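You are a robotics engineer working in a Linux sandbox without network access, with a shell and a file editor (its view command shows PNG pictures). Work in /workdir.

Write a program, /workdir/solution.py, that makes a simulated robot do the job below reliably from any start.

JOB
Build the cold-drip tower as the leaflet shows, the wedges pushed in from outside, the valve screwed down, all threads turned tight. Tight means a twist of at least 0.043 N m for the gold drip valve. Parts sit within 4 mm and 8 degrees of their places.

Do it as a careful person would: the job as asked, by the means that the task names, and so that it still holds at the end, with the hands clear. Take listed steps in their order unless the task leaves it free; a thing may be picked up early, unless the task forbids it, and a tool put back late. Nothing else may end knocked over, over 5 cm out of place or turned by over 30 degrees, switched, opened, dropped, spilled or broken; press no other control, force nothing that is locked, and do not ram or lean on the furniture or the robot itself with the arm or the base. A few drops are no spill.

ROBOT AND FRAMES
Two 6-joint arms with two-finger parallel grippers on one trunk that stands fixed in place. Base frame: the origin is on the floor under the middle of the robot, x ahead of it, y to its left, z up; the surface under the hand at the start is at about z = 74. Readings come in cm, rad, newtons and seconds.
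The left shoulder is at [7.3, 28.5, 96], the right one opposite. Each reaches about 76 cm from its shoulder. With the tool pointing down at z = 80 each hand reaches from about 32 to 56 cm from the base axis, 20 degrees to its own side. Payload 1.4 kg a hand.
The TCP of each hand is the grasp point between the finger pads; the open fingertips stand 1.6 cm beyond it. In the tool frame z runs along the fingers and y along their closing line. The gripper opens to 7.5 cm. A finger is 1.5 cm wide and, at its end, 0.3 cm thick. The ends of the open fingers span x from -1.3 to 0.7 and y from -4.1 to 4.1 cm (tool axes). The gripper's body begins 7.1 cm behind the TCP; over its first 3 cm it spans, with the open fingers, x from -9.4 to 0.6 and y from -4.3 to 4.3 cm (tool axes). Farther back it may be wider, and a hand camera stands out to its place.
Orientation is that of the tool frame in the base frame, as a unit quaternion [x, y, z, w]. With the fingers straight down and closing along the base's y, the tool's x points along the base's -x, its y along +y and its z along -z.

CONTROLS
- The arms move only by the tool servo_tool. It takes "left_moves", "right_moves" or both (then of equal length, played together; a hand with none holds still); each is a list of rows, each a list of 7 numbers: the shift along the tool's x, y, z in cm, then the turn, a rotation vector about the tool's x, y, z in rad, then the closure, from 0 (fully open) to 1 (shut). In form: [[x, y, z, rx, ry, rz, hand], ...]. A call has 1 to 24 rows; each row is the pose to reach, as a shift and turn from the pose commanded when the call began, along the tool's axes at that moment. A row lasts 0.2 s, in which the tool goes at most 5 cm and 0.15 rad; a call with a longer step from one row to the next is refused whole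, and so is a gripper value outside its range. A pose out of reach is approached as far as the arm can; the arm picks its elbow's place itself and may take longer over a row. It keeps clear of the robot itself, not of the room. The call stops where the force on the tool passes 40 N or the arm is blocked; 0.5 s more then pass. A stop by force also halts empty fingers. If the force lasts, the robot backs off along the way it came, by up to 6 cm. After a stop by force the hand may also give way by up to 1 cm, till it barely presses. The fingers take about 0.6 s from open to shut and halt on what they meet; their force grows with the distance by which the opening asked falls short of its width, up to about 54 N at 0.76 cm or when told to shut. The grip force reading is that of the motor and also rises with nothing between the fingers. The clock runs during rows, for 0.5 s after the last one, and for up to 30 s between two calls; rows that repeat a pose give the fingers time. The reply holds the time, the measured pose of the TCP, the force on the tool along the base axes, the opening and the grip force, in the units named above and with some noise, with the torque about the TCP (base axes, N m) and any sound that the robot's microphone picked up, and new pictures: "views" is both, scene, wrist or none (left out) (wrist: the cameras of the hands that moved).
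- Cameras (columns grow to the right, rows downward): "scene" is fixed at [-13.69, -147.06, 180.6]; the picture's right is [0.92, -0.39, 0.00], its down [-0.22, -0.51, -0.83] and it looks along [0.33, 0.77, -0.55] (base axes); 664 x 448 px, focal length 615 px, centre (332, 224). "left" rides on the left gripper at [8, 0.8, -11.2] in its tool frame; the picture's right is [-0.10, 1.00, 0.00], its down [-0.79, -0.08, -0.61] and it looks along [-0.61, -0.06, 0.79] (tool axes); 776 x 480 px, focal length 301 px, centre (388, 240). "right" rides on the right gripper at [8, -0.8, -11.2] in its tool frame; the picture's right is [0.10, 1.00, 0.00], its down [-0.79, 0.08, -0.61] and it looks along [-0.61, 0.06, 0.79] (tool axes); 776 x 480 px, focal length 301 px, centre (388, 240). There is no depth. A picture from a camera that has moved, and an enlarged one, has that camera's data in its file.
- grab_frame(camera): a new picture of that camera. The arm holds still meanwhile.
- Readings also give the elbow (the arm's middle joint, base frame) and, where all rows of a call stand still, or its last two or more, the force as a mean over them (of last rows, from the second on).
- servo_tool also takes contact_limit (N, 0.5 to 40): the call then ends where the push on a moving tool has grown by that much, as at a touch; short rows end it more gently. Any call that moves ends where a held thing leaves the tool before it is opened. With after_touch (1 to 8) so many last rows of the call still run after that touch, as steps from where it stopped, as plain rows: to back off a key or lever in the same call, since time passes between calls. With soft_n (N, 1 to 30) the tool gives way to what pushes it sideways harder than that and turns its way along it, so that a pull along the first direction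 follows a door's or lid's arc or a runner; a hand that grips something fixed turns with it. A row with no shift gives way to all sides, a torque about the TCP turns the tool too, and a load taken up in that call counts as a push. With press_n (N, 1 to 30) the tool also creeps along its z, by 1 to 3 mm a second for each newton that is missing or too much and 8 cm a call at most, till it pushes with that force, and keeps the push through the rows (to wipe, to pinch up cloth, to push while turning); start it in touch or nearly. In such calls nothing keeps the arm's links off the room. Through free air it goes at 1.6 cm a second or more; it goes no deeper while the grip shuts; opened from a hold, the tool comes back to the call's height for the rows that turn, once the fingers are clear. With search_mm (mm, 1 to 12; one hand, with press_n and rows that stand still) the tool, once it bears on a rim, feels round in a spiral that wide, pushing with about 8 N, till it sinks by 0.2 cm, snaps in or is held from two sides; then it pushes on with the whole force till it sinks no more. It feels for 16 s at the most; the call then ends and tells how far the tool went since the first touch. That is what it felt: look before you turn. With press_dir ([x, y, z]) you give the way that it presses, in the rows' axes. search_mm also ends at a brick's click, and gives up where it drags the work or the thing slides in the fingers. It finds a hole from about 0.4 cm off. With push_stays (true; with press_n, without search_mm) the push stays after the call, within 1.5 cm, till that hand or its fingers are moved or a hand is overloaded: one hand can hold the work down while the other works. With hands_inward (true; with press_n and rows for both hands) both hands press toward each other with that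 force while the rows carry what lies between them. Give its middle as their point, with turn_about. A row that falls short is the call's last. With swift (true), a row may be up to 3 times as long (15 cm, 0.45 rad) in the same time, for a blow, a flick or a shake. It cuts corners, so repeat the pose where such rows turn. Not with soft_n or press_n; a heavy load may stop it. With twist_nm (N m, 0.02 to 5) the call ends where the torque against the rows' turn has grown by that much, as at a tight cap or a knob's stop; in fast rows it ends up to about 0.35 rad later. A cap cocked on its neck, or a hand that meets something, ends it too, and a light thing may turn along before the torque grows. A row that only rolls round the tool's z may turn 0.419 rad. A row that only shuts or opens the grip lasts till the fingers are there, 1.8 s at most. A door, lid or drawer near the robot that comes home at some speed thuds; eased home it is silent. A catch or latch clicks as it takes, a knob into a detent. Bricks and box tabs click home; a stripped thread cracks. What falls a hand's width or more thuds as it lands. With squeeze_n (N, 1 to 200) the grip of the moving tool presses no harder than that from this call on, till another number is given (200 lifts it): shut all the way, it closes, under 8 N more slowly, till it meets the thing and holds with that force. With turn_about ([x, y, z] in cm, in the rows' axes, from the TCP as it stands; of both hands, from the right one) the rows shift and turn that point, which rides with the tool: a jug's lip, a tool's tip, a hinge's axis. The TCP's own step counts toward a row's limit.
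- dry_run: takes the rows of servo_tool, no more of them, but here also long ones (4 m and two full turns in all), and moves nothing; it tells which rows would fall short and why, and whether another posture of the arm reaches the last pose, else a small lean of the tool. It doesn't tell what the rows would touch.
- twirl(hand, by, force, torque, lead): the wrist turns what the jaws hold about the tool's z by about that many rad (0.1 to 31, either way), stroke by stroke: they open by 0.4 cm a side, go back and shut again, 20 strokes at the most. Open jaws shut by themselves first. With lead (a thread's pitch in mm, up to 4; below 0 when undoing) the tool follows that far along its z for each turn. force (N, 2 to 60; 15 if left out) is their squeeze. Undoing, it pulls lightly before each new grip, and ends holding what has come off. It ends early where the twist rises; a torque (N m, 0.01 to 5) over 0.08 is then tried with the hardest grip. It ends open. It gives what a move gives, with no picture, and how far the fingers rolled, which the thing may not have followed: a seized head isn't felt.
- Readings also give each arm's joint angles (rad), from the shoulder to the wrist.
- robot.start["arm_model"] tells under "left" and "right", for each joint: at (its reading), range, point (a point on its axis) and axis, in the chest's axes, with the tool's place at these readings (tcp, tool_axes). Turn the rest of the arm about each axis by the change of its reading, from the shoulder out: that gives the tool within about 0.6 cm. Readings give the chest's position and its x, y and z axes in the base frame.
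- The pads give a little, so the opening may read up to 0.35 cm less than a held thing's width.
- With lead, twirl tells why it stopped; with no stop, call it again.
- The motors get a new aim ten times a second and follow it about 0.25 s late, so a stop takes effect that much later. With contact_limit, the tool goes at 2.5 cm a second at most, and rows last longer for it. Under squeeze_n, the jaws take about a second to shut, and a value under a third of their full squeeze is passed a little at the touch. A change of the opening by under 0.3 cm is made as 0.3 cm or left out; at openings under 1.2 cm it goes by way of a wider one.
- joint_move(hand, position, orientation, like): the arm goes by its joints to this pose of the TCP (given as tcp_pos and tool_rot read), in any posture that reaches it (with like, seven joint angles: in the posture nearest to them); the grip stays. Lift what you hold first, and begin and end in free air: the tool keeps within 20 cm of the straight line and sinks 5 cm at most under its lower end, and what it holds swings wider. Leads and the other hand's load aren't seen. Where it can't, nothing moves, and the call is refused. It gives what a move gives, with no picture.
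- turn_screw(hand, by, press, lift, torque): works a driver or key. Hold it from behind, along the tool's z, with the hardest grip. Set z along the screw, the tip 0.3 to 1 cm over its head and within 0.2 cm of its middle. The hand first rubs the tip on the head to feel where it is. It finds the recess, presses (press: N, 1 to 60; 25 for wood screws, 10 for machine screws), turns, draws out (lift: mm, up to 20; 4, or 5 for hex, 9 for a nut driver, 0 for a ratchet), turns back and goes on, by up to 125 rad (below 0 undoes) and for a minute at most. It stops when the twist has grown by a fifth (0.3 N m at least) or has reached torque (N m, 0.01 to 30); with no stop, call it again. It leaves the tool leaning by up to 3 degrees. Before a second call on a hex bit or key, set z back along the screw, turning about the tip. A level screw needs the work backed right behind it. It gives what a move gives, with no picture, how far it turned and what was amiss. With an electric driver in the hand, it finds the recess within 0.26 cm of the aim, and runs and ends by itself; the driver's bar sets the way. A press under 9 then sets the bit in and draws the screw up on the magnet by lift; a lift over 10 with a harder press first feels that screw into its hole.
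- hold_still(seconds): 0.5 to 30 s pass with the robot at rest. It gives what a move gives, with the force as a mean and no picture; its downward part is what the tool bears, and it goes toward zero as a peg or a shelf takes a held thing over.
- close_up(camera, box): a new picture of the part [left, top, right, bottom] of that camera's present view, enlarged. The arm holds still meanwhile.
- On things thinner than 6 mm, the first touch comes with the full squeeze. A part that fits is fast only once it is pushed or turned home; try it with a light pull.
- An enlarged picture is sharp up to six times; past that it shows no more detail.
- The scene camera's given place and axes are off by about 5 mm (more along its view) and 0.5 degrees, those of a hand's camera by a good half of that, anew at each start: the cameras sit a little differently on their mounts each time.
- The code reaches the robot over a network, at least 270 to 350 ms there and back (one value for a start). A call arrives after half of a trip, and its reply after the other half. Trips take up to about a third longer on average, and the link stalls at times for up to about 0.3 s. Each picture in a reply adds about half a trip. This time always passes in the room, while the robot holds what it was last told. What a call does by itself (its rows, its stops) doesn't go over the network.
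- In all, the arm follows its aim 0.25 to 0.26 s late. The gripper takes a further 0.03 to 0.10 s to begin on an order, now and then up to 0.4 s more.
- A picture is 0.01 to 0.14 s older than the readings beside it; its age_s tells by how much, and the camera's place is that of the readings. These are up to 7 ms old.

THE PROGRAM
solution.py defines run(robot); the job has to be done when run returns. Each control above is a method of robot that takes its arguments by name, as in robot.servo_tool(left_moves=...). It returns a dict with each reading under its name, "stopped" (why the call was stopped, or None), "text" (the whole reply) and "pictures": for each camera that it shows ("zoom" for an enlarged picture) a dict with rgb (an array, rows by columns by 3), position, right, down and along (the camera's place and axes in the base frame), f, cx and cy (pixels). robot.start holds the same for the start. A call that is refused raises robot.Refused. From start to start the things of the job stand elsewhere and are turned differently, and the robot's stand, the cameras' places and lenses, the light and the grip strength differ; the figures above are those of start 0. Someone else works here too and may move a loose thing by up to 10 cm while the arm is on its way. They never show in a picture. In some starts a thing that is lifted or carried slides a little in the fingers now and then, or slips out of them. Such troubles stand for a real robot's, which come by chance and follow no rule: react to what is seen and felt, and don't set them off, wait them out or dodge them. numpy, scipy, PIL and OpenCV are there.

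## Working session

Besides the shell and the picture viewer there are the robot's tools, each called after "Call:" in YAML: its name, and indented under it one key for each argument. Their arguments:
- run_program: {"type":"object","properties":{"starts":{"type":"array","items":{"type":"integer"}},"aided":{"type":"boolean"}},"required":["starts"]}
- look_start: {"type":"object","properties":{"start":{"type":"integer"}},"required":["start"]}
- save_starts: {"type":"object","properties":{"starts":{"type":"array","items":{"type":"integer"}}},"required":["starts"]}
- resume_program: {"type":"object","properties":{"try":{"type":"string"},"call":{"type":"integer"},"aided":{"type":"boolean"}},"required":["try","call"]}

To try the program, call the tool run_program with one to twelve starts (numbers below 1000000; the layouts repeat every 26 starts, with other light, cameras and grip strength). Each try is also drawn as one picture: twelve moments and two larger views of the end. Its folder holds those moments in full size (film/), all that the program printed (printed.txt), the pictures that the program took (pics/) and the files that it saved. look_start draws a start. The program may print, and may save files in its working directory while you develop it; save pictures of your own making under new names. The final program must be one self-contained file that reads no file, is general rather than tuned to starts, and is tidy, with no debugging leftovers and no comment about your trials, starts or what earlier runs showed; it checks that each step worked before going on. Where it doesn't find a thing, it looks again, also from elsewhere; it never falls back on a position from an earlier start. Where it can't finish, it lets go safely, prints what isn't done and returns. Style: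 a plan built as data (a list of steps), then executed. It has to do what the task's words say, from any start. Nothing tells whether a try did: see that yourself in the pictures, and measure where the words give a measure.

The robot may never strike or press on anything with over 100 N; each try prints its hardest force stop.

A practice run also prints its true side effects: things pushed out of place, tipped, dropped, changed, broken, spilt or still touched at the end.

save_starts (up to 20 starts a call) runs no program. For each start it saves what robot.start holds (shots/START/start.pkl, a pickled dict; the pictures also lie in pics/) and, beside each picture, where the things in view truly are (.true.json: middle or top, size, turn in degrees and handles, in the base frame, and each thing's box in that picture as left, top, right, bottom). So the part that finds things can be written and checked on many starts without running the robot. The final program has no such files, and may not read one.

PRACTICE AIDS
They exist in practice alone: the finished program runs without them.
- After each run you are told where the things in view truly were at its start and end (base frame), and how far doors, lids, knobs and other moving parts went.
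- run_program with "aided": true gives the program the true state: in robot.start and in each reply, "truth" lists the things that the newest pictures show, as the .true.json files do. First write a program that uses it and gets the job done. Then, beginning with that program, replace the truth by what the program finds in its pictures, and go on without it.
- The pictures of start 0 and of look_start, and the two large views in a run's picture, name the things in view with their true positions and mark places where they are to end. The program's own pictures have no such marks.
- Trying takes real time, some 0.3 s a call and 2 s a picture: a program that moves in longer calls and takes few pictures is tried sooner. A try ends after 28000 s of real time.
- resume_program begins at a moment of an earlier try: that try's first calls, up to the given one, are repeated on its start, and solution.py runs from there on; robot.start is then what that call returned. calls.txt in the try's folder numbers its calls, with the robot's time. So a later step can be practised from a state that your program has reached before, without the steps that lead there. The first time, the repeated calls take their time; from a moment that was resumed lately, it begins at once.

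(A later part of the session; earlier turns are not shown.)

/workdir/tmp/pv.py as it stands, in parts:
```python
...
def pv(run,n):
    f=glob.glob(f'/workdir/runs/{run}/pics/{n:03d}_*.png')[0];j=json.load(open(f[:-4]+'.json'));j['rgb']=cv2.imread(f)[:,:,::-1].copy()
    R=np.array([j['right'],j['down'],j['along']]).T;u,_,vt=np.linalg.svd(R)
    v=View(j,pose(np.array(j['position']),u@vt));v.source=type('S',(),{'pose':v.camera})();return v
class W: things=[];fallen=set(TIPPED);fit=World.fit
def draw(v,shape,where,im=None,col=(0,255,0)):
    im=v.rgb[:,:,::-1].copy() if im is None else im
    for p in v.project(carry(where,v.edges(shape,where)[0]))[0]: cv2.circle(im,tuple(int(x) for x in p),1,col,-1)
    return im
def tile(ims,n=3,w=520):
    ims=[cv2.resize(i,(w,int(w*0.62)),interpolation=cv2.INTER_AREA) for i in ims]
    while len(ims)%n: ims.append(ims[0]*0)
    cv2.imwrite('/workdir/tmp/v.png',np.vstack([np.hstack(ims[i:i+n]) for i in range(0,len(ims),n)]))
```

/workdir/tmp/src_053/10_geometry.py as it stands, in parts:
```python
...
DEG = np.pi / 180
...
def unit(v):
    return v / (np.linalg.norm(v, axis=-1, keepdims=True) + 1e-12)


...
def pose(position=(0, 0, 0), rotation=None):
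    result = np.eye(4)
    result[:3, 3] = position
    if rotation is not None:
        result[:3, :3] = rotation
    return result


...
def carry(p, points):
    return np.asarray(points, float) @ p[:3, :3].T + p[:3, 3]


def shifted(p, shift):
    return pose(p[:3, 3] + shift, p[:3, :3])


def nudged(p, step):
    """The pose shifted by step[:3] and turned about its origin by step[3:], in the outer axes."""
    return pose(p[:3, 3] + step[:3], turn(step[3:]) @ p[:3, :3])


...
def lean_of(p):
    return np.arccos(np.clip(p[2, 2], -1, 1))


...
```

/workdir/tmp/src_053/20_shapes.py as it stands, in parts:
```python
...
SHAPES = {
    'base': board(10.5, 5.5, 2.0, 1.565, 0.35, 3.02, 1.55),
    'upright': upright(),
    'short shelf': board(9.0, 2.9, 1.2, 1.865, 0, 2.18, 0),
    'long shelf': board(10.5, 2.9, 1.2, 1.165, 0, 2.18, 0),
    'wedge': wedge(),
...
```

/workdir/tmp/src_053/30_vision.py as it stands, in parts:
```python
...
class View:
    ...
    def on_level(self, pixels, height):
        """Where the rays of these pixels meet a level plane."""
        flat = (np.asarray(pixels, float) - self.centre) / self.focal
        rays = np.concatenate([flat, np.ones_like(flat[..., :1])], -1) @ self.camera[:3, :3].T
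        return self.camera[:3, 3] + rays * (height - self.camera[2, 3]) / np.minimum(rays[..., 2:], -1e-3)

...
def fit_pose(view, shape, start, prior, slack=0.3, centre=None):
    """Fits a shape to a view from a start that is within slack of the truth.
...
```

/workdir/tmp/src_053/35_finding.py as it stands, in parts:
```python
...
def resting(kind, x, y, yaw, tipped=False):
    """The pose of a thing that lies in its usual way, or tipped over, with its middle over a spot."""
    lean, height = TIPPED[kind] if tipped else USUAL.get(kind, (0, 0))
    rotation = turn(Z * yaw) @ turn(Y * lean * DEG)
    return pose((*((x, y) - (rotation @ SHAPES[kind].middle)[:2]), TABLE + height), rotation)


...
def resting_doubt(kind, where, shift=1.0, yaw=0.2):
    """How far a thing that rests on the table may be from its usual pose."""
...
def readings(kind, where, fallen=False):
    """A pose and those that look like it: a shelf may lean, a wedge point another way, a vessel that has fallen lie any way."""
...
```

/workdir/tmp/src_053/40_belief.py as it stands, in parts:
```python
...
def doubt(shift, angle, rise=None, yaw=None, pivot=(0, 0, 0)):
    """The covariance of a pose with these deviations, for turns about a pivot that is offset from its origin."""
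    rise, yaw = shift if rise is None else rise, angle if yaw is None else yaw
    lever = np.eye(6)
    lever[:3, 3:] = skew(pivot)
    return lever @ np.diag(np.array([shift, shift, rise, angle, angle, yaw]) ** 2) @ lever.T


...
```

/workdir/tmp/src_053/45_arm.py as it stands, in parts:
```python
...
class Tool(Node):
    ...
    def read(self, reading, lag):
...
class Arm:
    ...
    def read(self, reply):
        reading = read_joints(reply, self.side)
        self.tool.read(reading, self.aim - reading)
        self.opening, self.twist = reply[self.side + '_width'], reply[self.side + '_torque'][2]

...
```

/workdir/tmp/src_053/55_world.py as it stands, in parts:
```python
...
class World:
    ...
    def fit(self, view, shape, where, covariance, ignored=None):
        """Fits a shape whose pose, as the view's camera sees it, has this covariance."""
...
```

```bash
cd /workdir && grep -n "is not to be seen$" runs/0[3-5]*/printed.txt | grep -v "look over" | awk -F: '{print $1, $3, $4}' | sort | uniq -c | head -40; grep -n "def readings" -A22 src/35_finding.py; grep -n "def is_tipped" -A6 src/*.py; grep -n "^TIPPED" -A4 src/*.py
```

```text
      2 runs/031_start7/printed.txt second wedge  the wedge is not to be seen
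      5 runs/032_start8/printed.txt dish  the dish is not to be seen
      5 runs/032_start9/printed.txt second wedge  the wedge is not to be seen
      4 runs/033_start17/printed.txt blue glass  the blue glass is not to be seen
      3 runs/035_start14/printed.txt screw the valve down  the valve is not to be seen
      4 runs/038_start30/printed.txt carafe  the carafe is not to be seen
      6 runs/038_start35/printed.txt blue glass  the blue glass is not to be seen
      7 runs/039_start35/printed.txt clear the left hand  the tower is not to be seen
      6 runs/039_start35/printed.txt short shelf  the tower is not to be seen
      7 runs/041_start22/printed.txt second upright  the upright is not to be seen
      6 runs/041_start63/printed.txt blue glass  the blue glass is not to be seen
      7 runs/043_start48/printed.txt first upright  the upright is not to be seen
      7 runs/043_start51/printed.txt second upright  the upright is not to be seen
      6 runs/049_start64/printed.txt blue glass  the blue glass is not to be seen
      4 runs/050_start64/printed.txt blue glass  the blue glass is not to be seen
      6 runs/053_start111/printed.txt brewing glass  the brewing glass is not to be seen
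48:def readings(kind, where, fallen=False):
49-    """A pose and those that look like it: a shelf may lean, a wedge point another way, a vessel that has fallen lie any way."""
50-    middle = carry(where, SHAPES[kind].middle)
51-    if kind in SHELVES:
52-        return [about(middle, roll * where[:3, 0]) @ where for roll in (0, -0.27, 0.27)]
53-    if fallen and kind in TIPPED:
54-        return [where] + [resting(kind, *middle[:2], step * np.pi / 6, tipped=step > 0) for step in range(13)]
55-    return [about(carry(where, -X), Z * quarter * np.pi / 2) @ where for quarter in range(4 if kind == 'wedge' else 1)]
56-
57-
58-def ramp(values, low, high):
59-    return np.clip((values - low) / (high - low), 0, 1)
60-
61-
62-def stuffs(view):
63-    """For each kind of stuff, how much each pixel of the halved picture looks like it, judged against the table."""
64-    if 'stuffs' not in view.levels:
65-        red, green, blue = cv2.split(2 * np.log(view.level(2)))
66-        light, warmth = (red + green + blue) / 3, red - blue
67-        bare = (np.abs(warmth) < 0.22) & (view.mask[::2, ::2] == 0)
68-        bare &= light > np.percentile(np.append(light[bare], 0), 70) - 0.5
69-        for width in (0.1, 0.06, 0.04):
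70-            sums = cv2.resize(np.dstack([light, warmth, 0 * light + 1]) * (bare[..., None] + np.float32(1e-4)), None, fx=0.125,
src/35_finding.py:34:def is_tipped(kind, where):
src/35_finding.py-35-    return kind in TIPPED and lean_of(where) > 0.5
src/35_finding.py-36-
src/35_finding.py-37-
src/35_finding.py-38-def resting_doubt(kind, where, shift=1.0, yaw=0.2):
src/35_finding.py-39-    """How far a thing that rests on the table may be from its usual pose."""
src/35_finding.py-40-    if is_tipped(kind, where):
src/35_finding.py:20:TIPPED = {'blue glass': (90, 2.8), 'carafe': (90, 2.5), 'brewing glass': (70, 1.7), 'basket': (73, 1.55), 'collar': (38, 0.8)}
src/35_finding.py-21-RACK_PITCH, KNOB = 9.0, 8.2
src/35_finding.py-22-WHITE_MIDDLES = {'collar': 1.1, 'spreader': 2.0}
src/35_finding.py-23-LEAST_SUPPORT = {'base': 0.65, 'long shelf': 0.68, 'short shelf': 0.68, 'rack': 0.6, 'blue glass': 0.42, 'brewing glass': 0.42,
src/35_finding.py-24-                 'carafe': 0.42, 'leaflet': 0.66, 'basket': 0.5, 'wedge': 0.5, 'valve': 0.5, 'spreader': 0.5}
```

```bash
cd /workdir && for s in 108 111 128 114 116 117 120 122 123 124 125 127; do echo "== $s"; cat runs/053_start$s/printed.txt | cut -c1-140; done
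```

```text
== 108
first wedge: the lid has been moved
blue glass: the blue glass has slipped
blue glass: the blue glass is not where it was
blue glass: the blue glass is not where it was
blue glass: the blue glass is not where it was
blue glass: no hand can bring the blue glass to its place
blue glass: no hand can bring the blue glass to its place
blue glass: no hand can bring the blue glass to its place
Not done: blue glass, lid, valve, screw the valve down, see to the first wedge, see to the second wedge
== 111
set the base: the blue glass has been moved
dish: the dish does not go into its place
dish: the dish does not go into its place
dish: the dish does not go into its place
dish: the dish does not go into its place
dish: the dish does not go into its place
dish: the dish does not go into its place
short shelf: the short shelf has slipped
brewing glass: the brewing glass has slipped
brewing glass: the brewing glass is not to be seen
brewing glass: the brewing glass is not to be seen
brewing glass: the brewing glass is not to be seen
brewing glass: the brewing glass is not to be seen
brewing glass: the brewing glass is not to be seen
brewing glass: the brewing glass is not to be seen
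Not done: brewing glass, basket, spreader, long shelf, first wedge, press the first wedge home, second wedge, press the second wedge home, b
== 128
draw in what is out of reach: the long shelf has been moved
set the base: the collar has been moved
set the base: the dish has been moved
short shelf: no hand can bring the short shelf to its place
short shelf: no hand can bring the short shelf to its place
short shelf: no hand can bring the short shelf to its place
short shelf: no hand can bring the short shelf to its place
short shelf: no hand can bring the short shelf to its place
short shelf: no hand can bring the short shelf to its place
short shelf: no hand can bring the short shelf to its place
Not done: short shelf, brewing glass, basket, spreader, long shelf, first wedge, press the first wedge home, second wedge, press the second 
== 114
second wedge: the wedge is not where it was
second wedge: the wedge is not where it was
second wedge: the wedge is not where it was
== 116
== 117
second upright: the rack has been moved
second upright: the brewing glass has been moved
basket: the basket is not where it was
== 120
== 122
== 123
spreader: the valve has been moved
== 124
spreader: the lid has been moved
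first wedge: the right arm cannot reach there
second wedge: the wedge is not where it was
== 125
look over the table: the brewing glass is not to be seen
look over the table: the brewing glass is not to be seen
set the base: the stand has been moved
dish: the collar has been moved
first wedge: the wedge does not sit in its place
== 127
set the base: the wedge is not where it was
set the base: the carafe has been moved
```

```bash
cd /workdir && cat tmp/pv.py; grep -l "start108" tmp/q*.py; for f in $(grep -l "start108" tmp/q*.py); do echo "--- $f"; cat $f; done
```

```text
import json,sys,glob,os
exec(open('/workdir/solution.py').read().split('# ---- development harness')[0])
def pv(run,n):
    f=glob.glob(f'/workdir/runs/{run}/pics/{n:03d}_*.png')[0];j=json.load(open(f[:-4]+'.json'));j['rgb']=cv2.imread(f)[:,:,::-1].copy()
    R=np.array([j['right'],j['down'],j['along']]).T;u,_,vt=np.linalg.svd(R)
    v=View(j,pose(np.array(j['position']),u@vt));v.source=type('S',(),{'pose':v.camera})();return v
class W: things=[];fallen=set(TIPPED);fit=World.fit
def draw(v,shape,where,im=None,col=(0,255,0)):
    im=v.rgb[:,:,::-1].copy() if im is None else im
    for p in v.project(carry(where,v.edges(shape,where)[0]))[0]: cv2.circle(im,tuple(int(x) for x in p),1,col,-1)
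    return im
def tile(ims,n=3,w=520):
    ims=[cv2.resize(i,(w,int(w*0.62)),interpolation=cv2.INTER_AREA) for i in ims]
    while len(ims)%n: ims.append(ims[0]*0)
    cv2.imwrite('/workdir/tmp/v.png',np.vstack([np.hstack(ims[i:i+n]) for i in range(0,len(ims),n)]))
tmp/q71.py
tmp/q72.py
--- tmp/q71.py
exec(open('/workdir/tmp/pv.py').read())
k='blue glass';S=SHAPES[k];w=W();ims=[]
for n in (1118,1122,1128,1131,1158,1192):
    v=pv('053_start108',n);r=v.rgb.astype(int);px=np.argwhere(r[...,2]-r[...,0]>35).mean(0)[::-1];c=v.on_level(px,76.8)
    F=[w.fit(v,S,s,doubt(0.5,0.06,0.5,0.1,s[:3,:3]@S.middle))[0] for s in [shifted(resting(k,*c[:2],y*DEG,True),d*unit(c-v.camera[:3,3])) for y in(-45,-30,-15,0) for d in (-1.5,0,1.5)]]
    f=max(F,key=lambda f:f.support)
    v.source.pose=shifted(v.source.pose,(76.8-carry(f.pose,S.middle)[2])*Z);p=shifted(f.pose,(76.8-carry(f.pose,S.middle)[2])*Z)
    G=[w.fit(v,S,s,resting_doubt(k,s,0.2,0.05))[0] for s in readings(k,p,True)]
    print(n,'%.2f'%f.support,carry(f.pose,S.middle).round(1),round(lean_of(f.pose)/DEG),' '.join('%d/%d'%(100*g.support,g.length) for g in G))
    ims.append(draw(v,S,max(G[1:],key=lambda f:f.support).pose,draw(v,S,G[0].pose),(0,0,255)))
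tile(ims)
--- tmp/q72.py
exec(open('/workdir/tmp/pv.py').read())
k='blue glass';S=SHAPES[k];w=W();ims=[]
for n in (1118,1122,1131):
  v=pv('053_start108',n);r=v.rgb.astype(int);px=np.argwhere(r[...,2]-r[...,0]>35).mean(0)[::-1];c=v.on_level(px,76.8);best=[]
  for TIPPED[k] in ((70,1.7),(80,2.2),(90,2.8)):
    F=[w.fit(v,S,s,doubt(0.4,0.06,0.4,0.1,s[:3,:3]@S.middle))[0] for s in [shifted(resting(k,*c[:2],14*DEG,True),d*unit(c-v.camera[:3,3])-0.5*X) for d in (-2,-1,0)]]
    F=[fit_pose(v,S,f.pose,np.linalg.inv(doubt(0.4,0.06,0.4,0.1,f.pose[:3,:3]@S.middle)),0.15) for f in F]
    f=max(F,key=lambda f:f.support);best.append(f)
    print(n,TIPPED[k],'%.2f'%f.support,round(f.length),carry(f.pose,S.middle).round(1),round(lean_of(f.pose)/DEG))
  ims.append(draw(v,S,max(best,key=lambda f:f.support).pose))
tile(ims)
```

```bash
cd /workdir && cat src/52_grasps.py | sed -n 95,206p
```

```text
    where = resting(kind, x, y, yaw, tipped)
    where[2, 3] = TABLE if kind in SHELVES else where[2, 3]
    return Seat('the table', kind, (), where, ((0.3, 0.4),), where[2, :3])


def turns_of(kind):
    """The turns about its own axis that leave a part as it was."""
    count = 24 if SHAPES[kind].round else KINDS[kind].turns
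    return np.array([flat_pose(0, 0, 2 * np.pi * i / count, 0) for i in range(count)])


def opening_for(grasp, letting_go=False):
    return min(grasp.width + (0.8 if letting_go else grasp.spare), FULL_OPENING)


def backed(tools, distance):
    return tools @ pose(-distance * Z)


def blinded(arm, tools):
    """Whether the robot's deck hides the goal from a hand's camera on its way to these tool poses."""
    goals = tools[..., :3, 3]
    rays = (backed(tools, 10.0) @ arm.camera.local)[..., :3, 3] - goals
    share = (DECK.high[2] - goals[..., 2]) / np.maximum(rays[..., 2], 0.1)
    return (share > 0) & (share < 1) & (goals[..., 0] + share * rays[..., 0] < DECK.high[0] + 0.8)


def strain_of(arm, tools, room, margin):
    """What tool poses cost for little room, little margin in the joints, a blocked view and likeness to poses that went wrong."""
    snags = sum(np.exp(-(((tools - snag)[..., :3, :] * (2, 2, 2, 0.15)) ** 2).sum((-1, -2))) for snag in arm.snags)
    return 6 * np.exp(-np.maximum(room, -1) / 0.35) + 4 * np.exp(-np.maximum(margin, -0.2) / 0.06) + 3 * snags + 12 * blinded(arm, tools)


def grasp_costs(arm, kind, grasps, stations, things, letting_go=False, exact=False):
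    """What each grasp and turn costs for a part that passes some poses and is taken or left at the first of them.

    things maps obstacles to their poses."""
    tools = np.array(stations) @ (turns_of(kind) @ np.array([grasp.tool for grasp in grasps])[:, None])[:, :, None]
    joints = arm.solve(np.concatenate([tools, backed(tools[:, :, :1], STANDOFF / 2), backed(tools[:, :, :1], STANDOFF)], 2))
    margin, room = arm.margin(joints).min(2), np.full(tools.shape[:2], -1.0)
    for i, grasp in enumerate(grasps):
        possible = margin[i] > -0.05
        if possible.any() and not (exact and grasp.rough):
            space = Space(arm, things, opening_for(grasp, letting_go))
            room[i, possible] = space.clearance(joints[i, possible], 2.5, wary=True).reshape(possible.sum(), -1).min(1)
    return strain_of(arm, tools[:, :, 0], room, margin) + [[grasp.cost / 2] for grasp in grasps]


def taking_costs(arm, thing, where, things):
    return grasp_costs(arm, thing.kind, GRASPS[thing.kind], [where, shifted(where, 3 * Z)], things)


def giving_costs(arm, seat, poses, things, grasps=None):
    stations = [seat_pose(seat, poses, out) for out in np.linspace(seat.short, seat.gates[0][0] + 0.5, 3)]
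    stations.append(shifted(stations[-1], HOVER * Z))
    return grasp_costs(arm, seat.kind, grasps or GRASPS[seat.kind], stations, things, letting_go=True, exact=bool(seat.on))


def clamping_costs(arm, wedge, things):
    return grasp_costs(arm, 'wedge', CLAMPS, [wedge], things)[:, 0]


def best_stroke(arms, valve, things):
    """The cost, the arm, the grasp and the angle of the best way to turn the knob of a valve at a pose."""
    options, step = [], 10
    for arm, tilt in itertools.product(arms, (10, 20, 30, 40, 50, 60)):
        grasps = pinches(7.45, 2.6, [tilt], headings=range(0, -480, -step))
        tools = valve @ np.array([grasp.tool for grasp in grasps])
        joints = arm.solve(np.array([tools, pose(0.8 * Z) @ tools, backed(tools, 3.0)]))
        margin = arm.margin(joints).min(0)
        fine = margin > 0.1
        if fine.any():
            fine[fine] = Space(arm, things, KNOB_OPENING).clearance(joints[0, fine]) > 1.5
        for first in range(360 // step):
            span = max(np.cumprod(fine[first:first + 13]).sum() - 1, 0) * step
            options.append((240 / (span + 10) + tilt / 60 - min(margin[first], 0.4), arm, grasps[first], span * DEG))
    return min(options, key=lambda option: option[0])


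Move = namedtuple('Move', 'cost arm grasp turn')
TOO_COSTLY = 7.0


def bearable_cost(world):
    """What one end of a move may cost; a step that has failed a few times makes do with less room."""
    return 2 * TOO_COSTLY + 3 * max(world.attempt - 1, 0)


def best_move(arms, kind, taking, giving):
    """The best arm, grasp and turn to take a part with, from each arm's costs at the two ends."""
    totals = np.array([a.min(1) + b.min(1) for a, b in zip(taking, giving)])
    side, grasp = np.unravel_index(totals.argmin(), totals.shape)
    return Move(totals.min(), arms[side], GRASPS[kind][grasp], turns_of(kind)[taking[side][grasp].argmin()])


SEATS = {seat.name: seat for seat in (
    Seat('first upright', 'upright', ('base',), pose((-SLOT_AT, 0, 0.4)), ((1.6, 0.07),)),
    Seat('second upright', 'upright', ('base',), pose((SLOT_AT, 0, 0.4)), ((1.6, 0.07),)),
    Seat('dish', 'dish', ('base',), pose(1.55 * Z), ((0.45, 0.09),)),
    Seat('carafe', 'carafe', ('dish',), pose(0.4 * Z), ((1.1, 0.12),)),
    Seat('collar', 'collar', ('carafe',), pose(5.4 * Z), ((0.8, 0.07),)),
    Seat('short shelf', 'short shelf', UPRIGHTS, pose(LOWER_SHOULDER * Z), ((12.6, 0.09), (9.5, 0.1))),
    Seat('brewing glass', 'brewing glass', ('short shelf',), pose(-1.4 * Z), ((2.6, 0.15),)),
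    Seat('basket', 'basket', ('brewing glass',), pose(1.46 * Z), ((3.84, 0.25), (1.04, 0.12))),
    Seat('spreader', 'spreader', ('basket',), pose(4.05 * Z), ((0.65, 0.12),)),
    Seat('long shelf', 'long shelf', UPRIGHTS, pose(UPPER_SHOULDER * Z), ((3.1, 0.09),)),
    Seat('first wedge', 'wedge', ('long shelf', 'first upright'), flat_pose(-0.6, 0, 0, 1.28), ((2.4, 0.07),), -X, 1.0),
    Seat('second wedge', 'wedge', ('long shelf', 'second upright'), flat_pose(0.6, 0, np.pi, 1.28), ((2.4, 0.07),), -X, 1.0),
    Seat('blue glass', 'blue glass', ('long shelf',), pose(-1.4 * Z), ((2.6, 0.15),)),
    Seat('lid', 'lid', ('blue glass',), pose(6.78 * Z), ((0.72, 0.06),)),
    Seat('valve', 'valve', ('lid',), pose(-5.18 * Z), ((6.95, 0.1),), Z, 0.25),
)}
```

```bash
cd /workdir && time python3 tmp/q71.py; grep -n "" runs/053_start108/calls.txt | tail -3; ls runs/053_start108/pics | grep png | sed -n '1105,1135p' | tr '\n' ' '
```

```text
1118 0.28 [ 60.5 -16.6  76.3] 90 57/47 17/77 59/46 18/70 20/77 22/77 20/71 17/49 27/59 23/69 17/78 23/78 16/78 45/50
1122 0.34 [ 60.8 -17.1  76.6] 92 55/53 14/78 41/56 24/64 22/77 20/78 23/65 21/57 28/52 28/72 21/78 18/77 23/69 54/51
1128 0.32 [ 61.9 -16.2  76.8] 83 34/54 21/77 21/60 22/66 19/77 18/79 21/72 48/58 32/63 48/56 18/78 20/78 23/78 22/56
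1131 0.31 [ 62.1 -15.9  76.8] 83 32/53 20/78 23/52 25/64 21/77 20/78 20/72 43/61 37/62 45/57 20/77 22/79 21/76 24/57
1158 0.31 [ 61.8 -16.2  76.9] 84 32/54 19/78 26/51 23/70 22/77 18/79 27/50 43/58 40/57 51/56 20/78 20/78 19/76 24/55
1192 0.32 [ 62.1 -16.   76.9] 84 33/55 19/79 25/51 22/68 22/78 18/78 22/68 42/57 33/62 49/56 19/78 17/78 12/58 26/54
1147:1147 1898.0 s servo_tool
1148:1148 1903.2 s servo_tool
1149:1149 1905.5 s servo_tool
real	0m19.525s
user	0m17.431s
sys	0m0.232s
```

View /workdir/tmp/v.png

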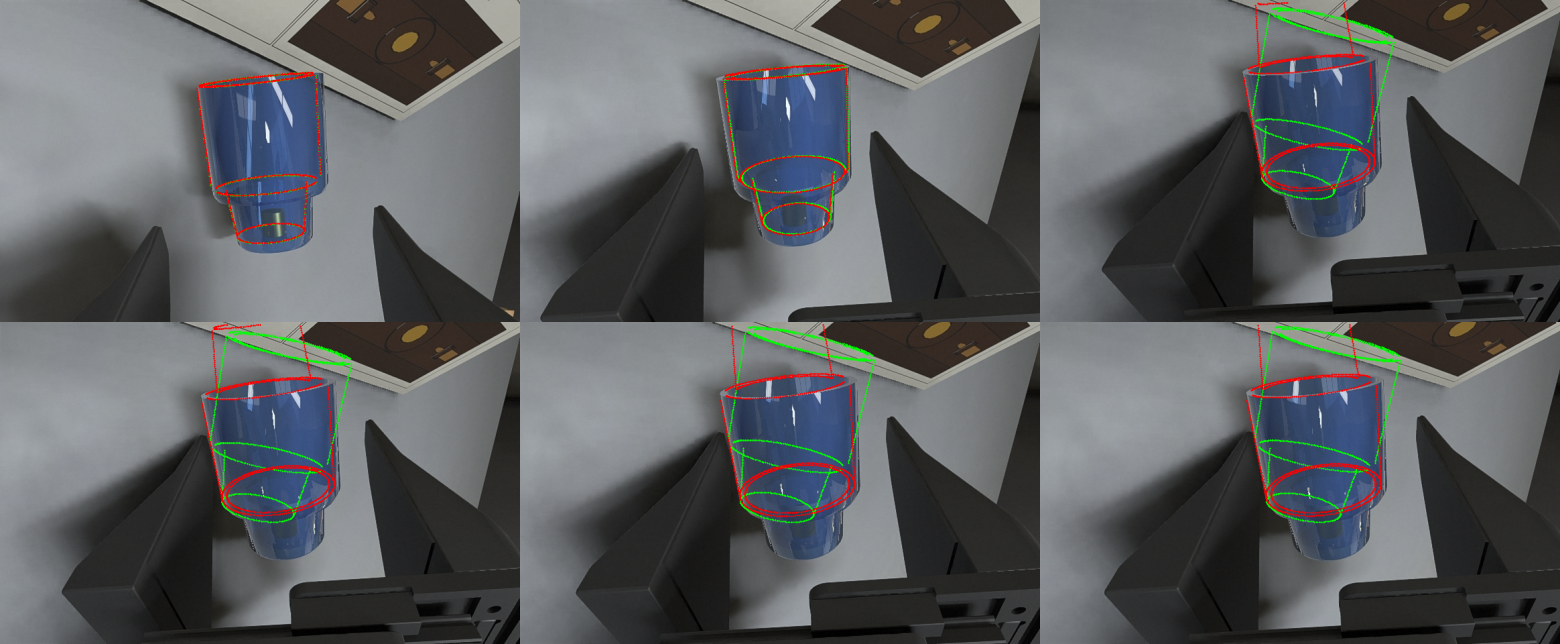

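```bash
cd /workdir && cat > tmp/q76.py <<'E'
exec(open('/workdir/tmp/pv.py').read())
k='blue glass';S=SHAPES[k];w=W();ims=[];rng=np.random.default_rng(0)
for n in (1122,1131,1158,1192):
    v=pv('053_start108',n);r=v.rgb.astype(int);px=np.argwhere(r[...,2]-r[...,0]>35).mean(0)[::-1];c=v.on_level(px,76.8)
    F=[w.fit(v,S,s,doubt(0.4,0.06,0.4,0.1,s[:3,:3]@S.middle))[0] for s in [shifted(resting(k,*c[:2],y*DEG,True),d*unit(c-v.camera[:3,3])-0.5*X) for d in (-2,-1,0) for y in (8,16)]]
    F=[fit_pose(v,S,f.pose,np.linalg.inv(doubt(0.4,0.06,0.4,0.1,f.pose[:3,:3]@S.middle)),0.15) for f in F]
    f=max(F,key=lambda f:f.support);dz=(76.8-carry(f.pose,S.middle)[2])*Z
    v.source.pose=shifted(v.source.pose,dz);p=shifted(f.pose,dz)
    print(n,'%.2f'%f.support,carry(f.pose,S.middle).round(1),round(lean_of(p)/DEG))
    for t in range(4):
        q=nudged(p,rng.normal(size=6)*(.2,.2,.2,.02,.02,.02)*bool(t))
        G=[w.fit(v,S,s,resting_doubt(k,s,0.2,0.05))[0] for s in readings(k,q,True)]
        a=G[0];fire=[(round(g.support,2),round(np.degrees(np.arccos(np.clip(g.pose[:3,2]@a.pose[:3,2],-1,1))))) for g in G[1:] if g.support>a.support+.1 and g.support*g.length>1.1*a.support*a.length]
        print('   first %.2f'%a.support,'fires',fire)
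    ims.append(draw(v,S,p))
tile(ims,2)
E
time python3 tmp/q76.py
```

```text
1122 0.65 [ 60.2 -16.4  77.5] 90
   first 0.68 fires []
   first 0.51 fires [(np.float64(0.66), 1), (np.float64(0.66), 1)]
   first 0.54 fires [(np.float64(0.65), 0)]
   first 0.66 fires []
1131 0.67 [ 60.4 -16.   77.4] 90
   first 0.52 fires [(np.float64(0.68), 4)]
   first 0.69 fires []
   first 0.55 fires [(np.float64(0.68), 0)]
   first 0.45 fires []
1158 0.67 [ 60.2 -16.3  77.4] 89
   first 0.67 fires []
   first 0.61 fires []
   first 0.53 fires [(np.float64(0.67), 0), (np.float64(0.69), 0)]
   first 0.49 fires []
1192 0.69 [ 60.5 -16.   77.5] 89
   first 0.51 fires [(np.float64(0.69), 1), (np.float64(0.7), 0)]
   first 0.49 fires [(np.float64(0.69), 1)]
   first 0.58 fires [(np.float64(0.69), 0)]
   first 0.40 fires [(np.float64(0.67), 1)]
real	0m29.846s
user	0m29.193s
sys	0m0.187s
```

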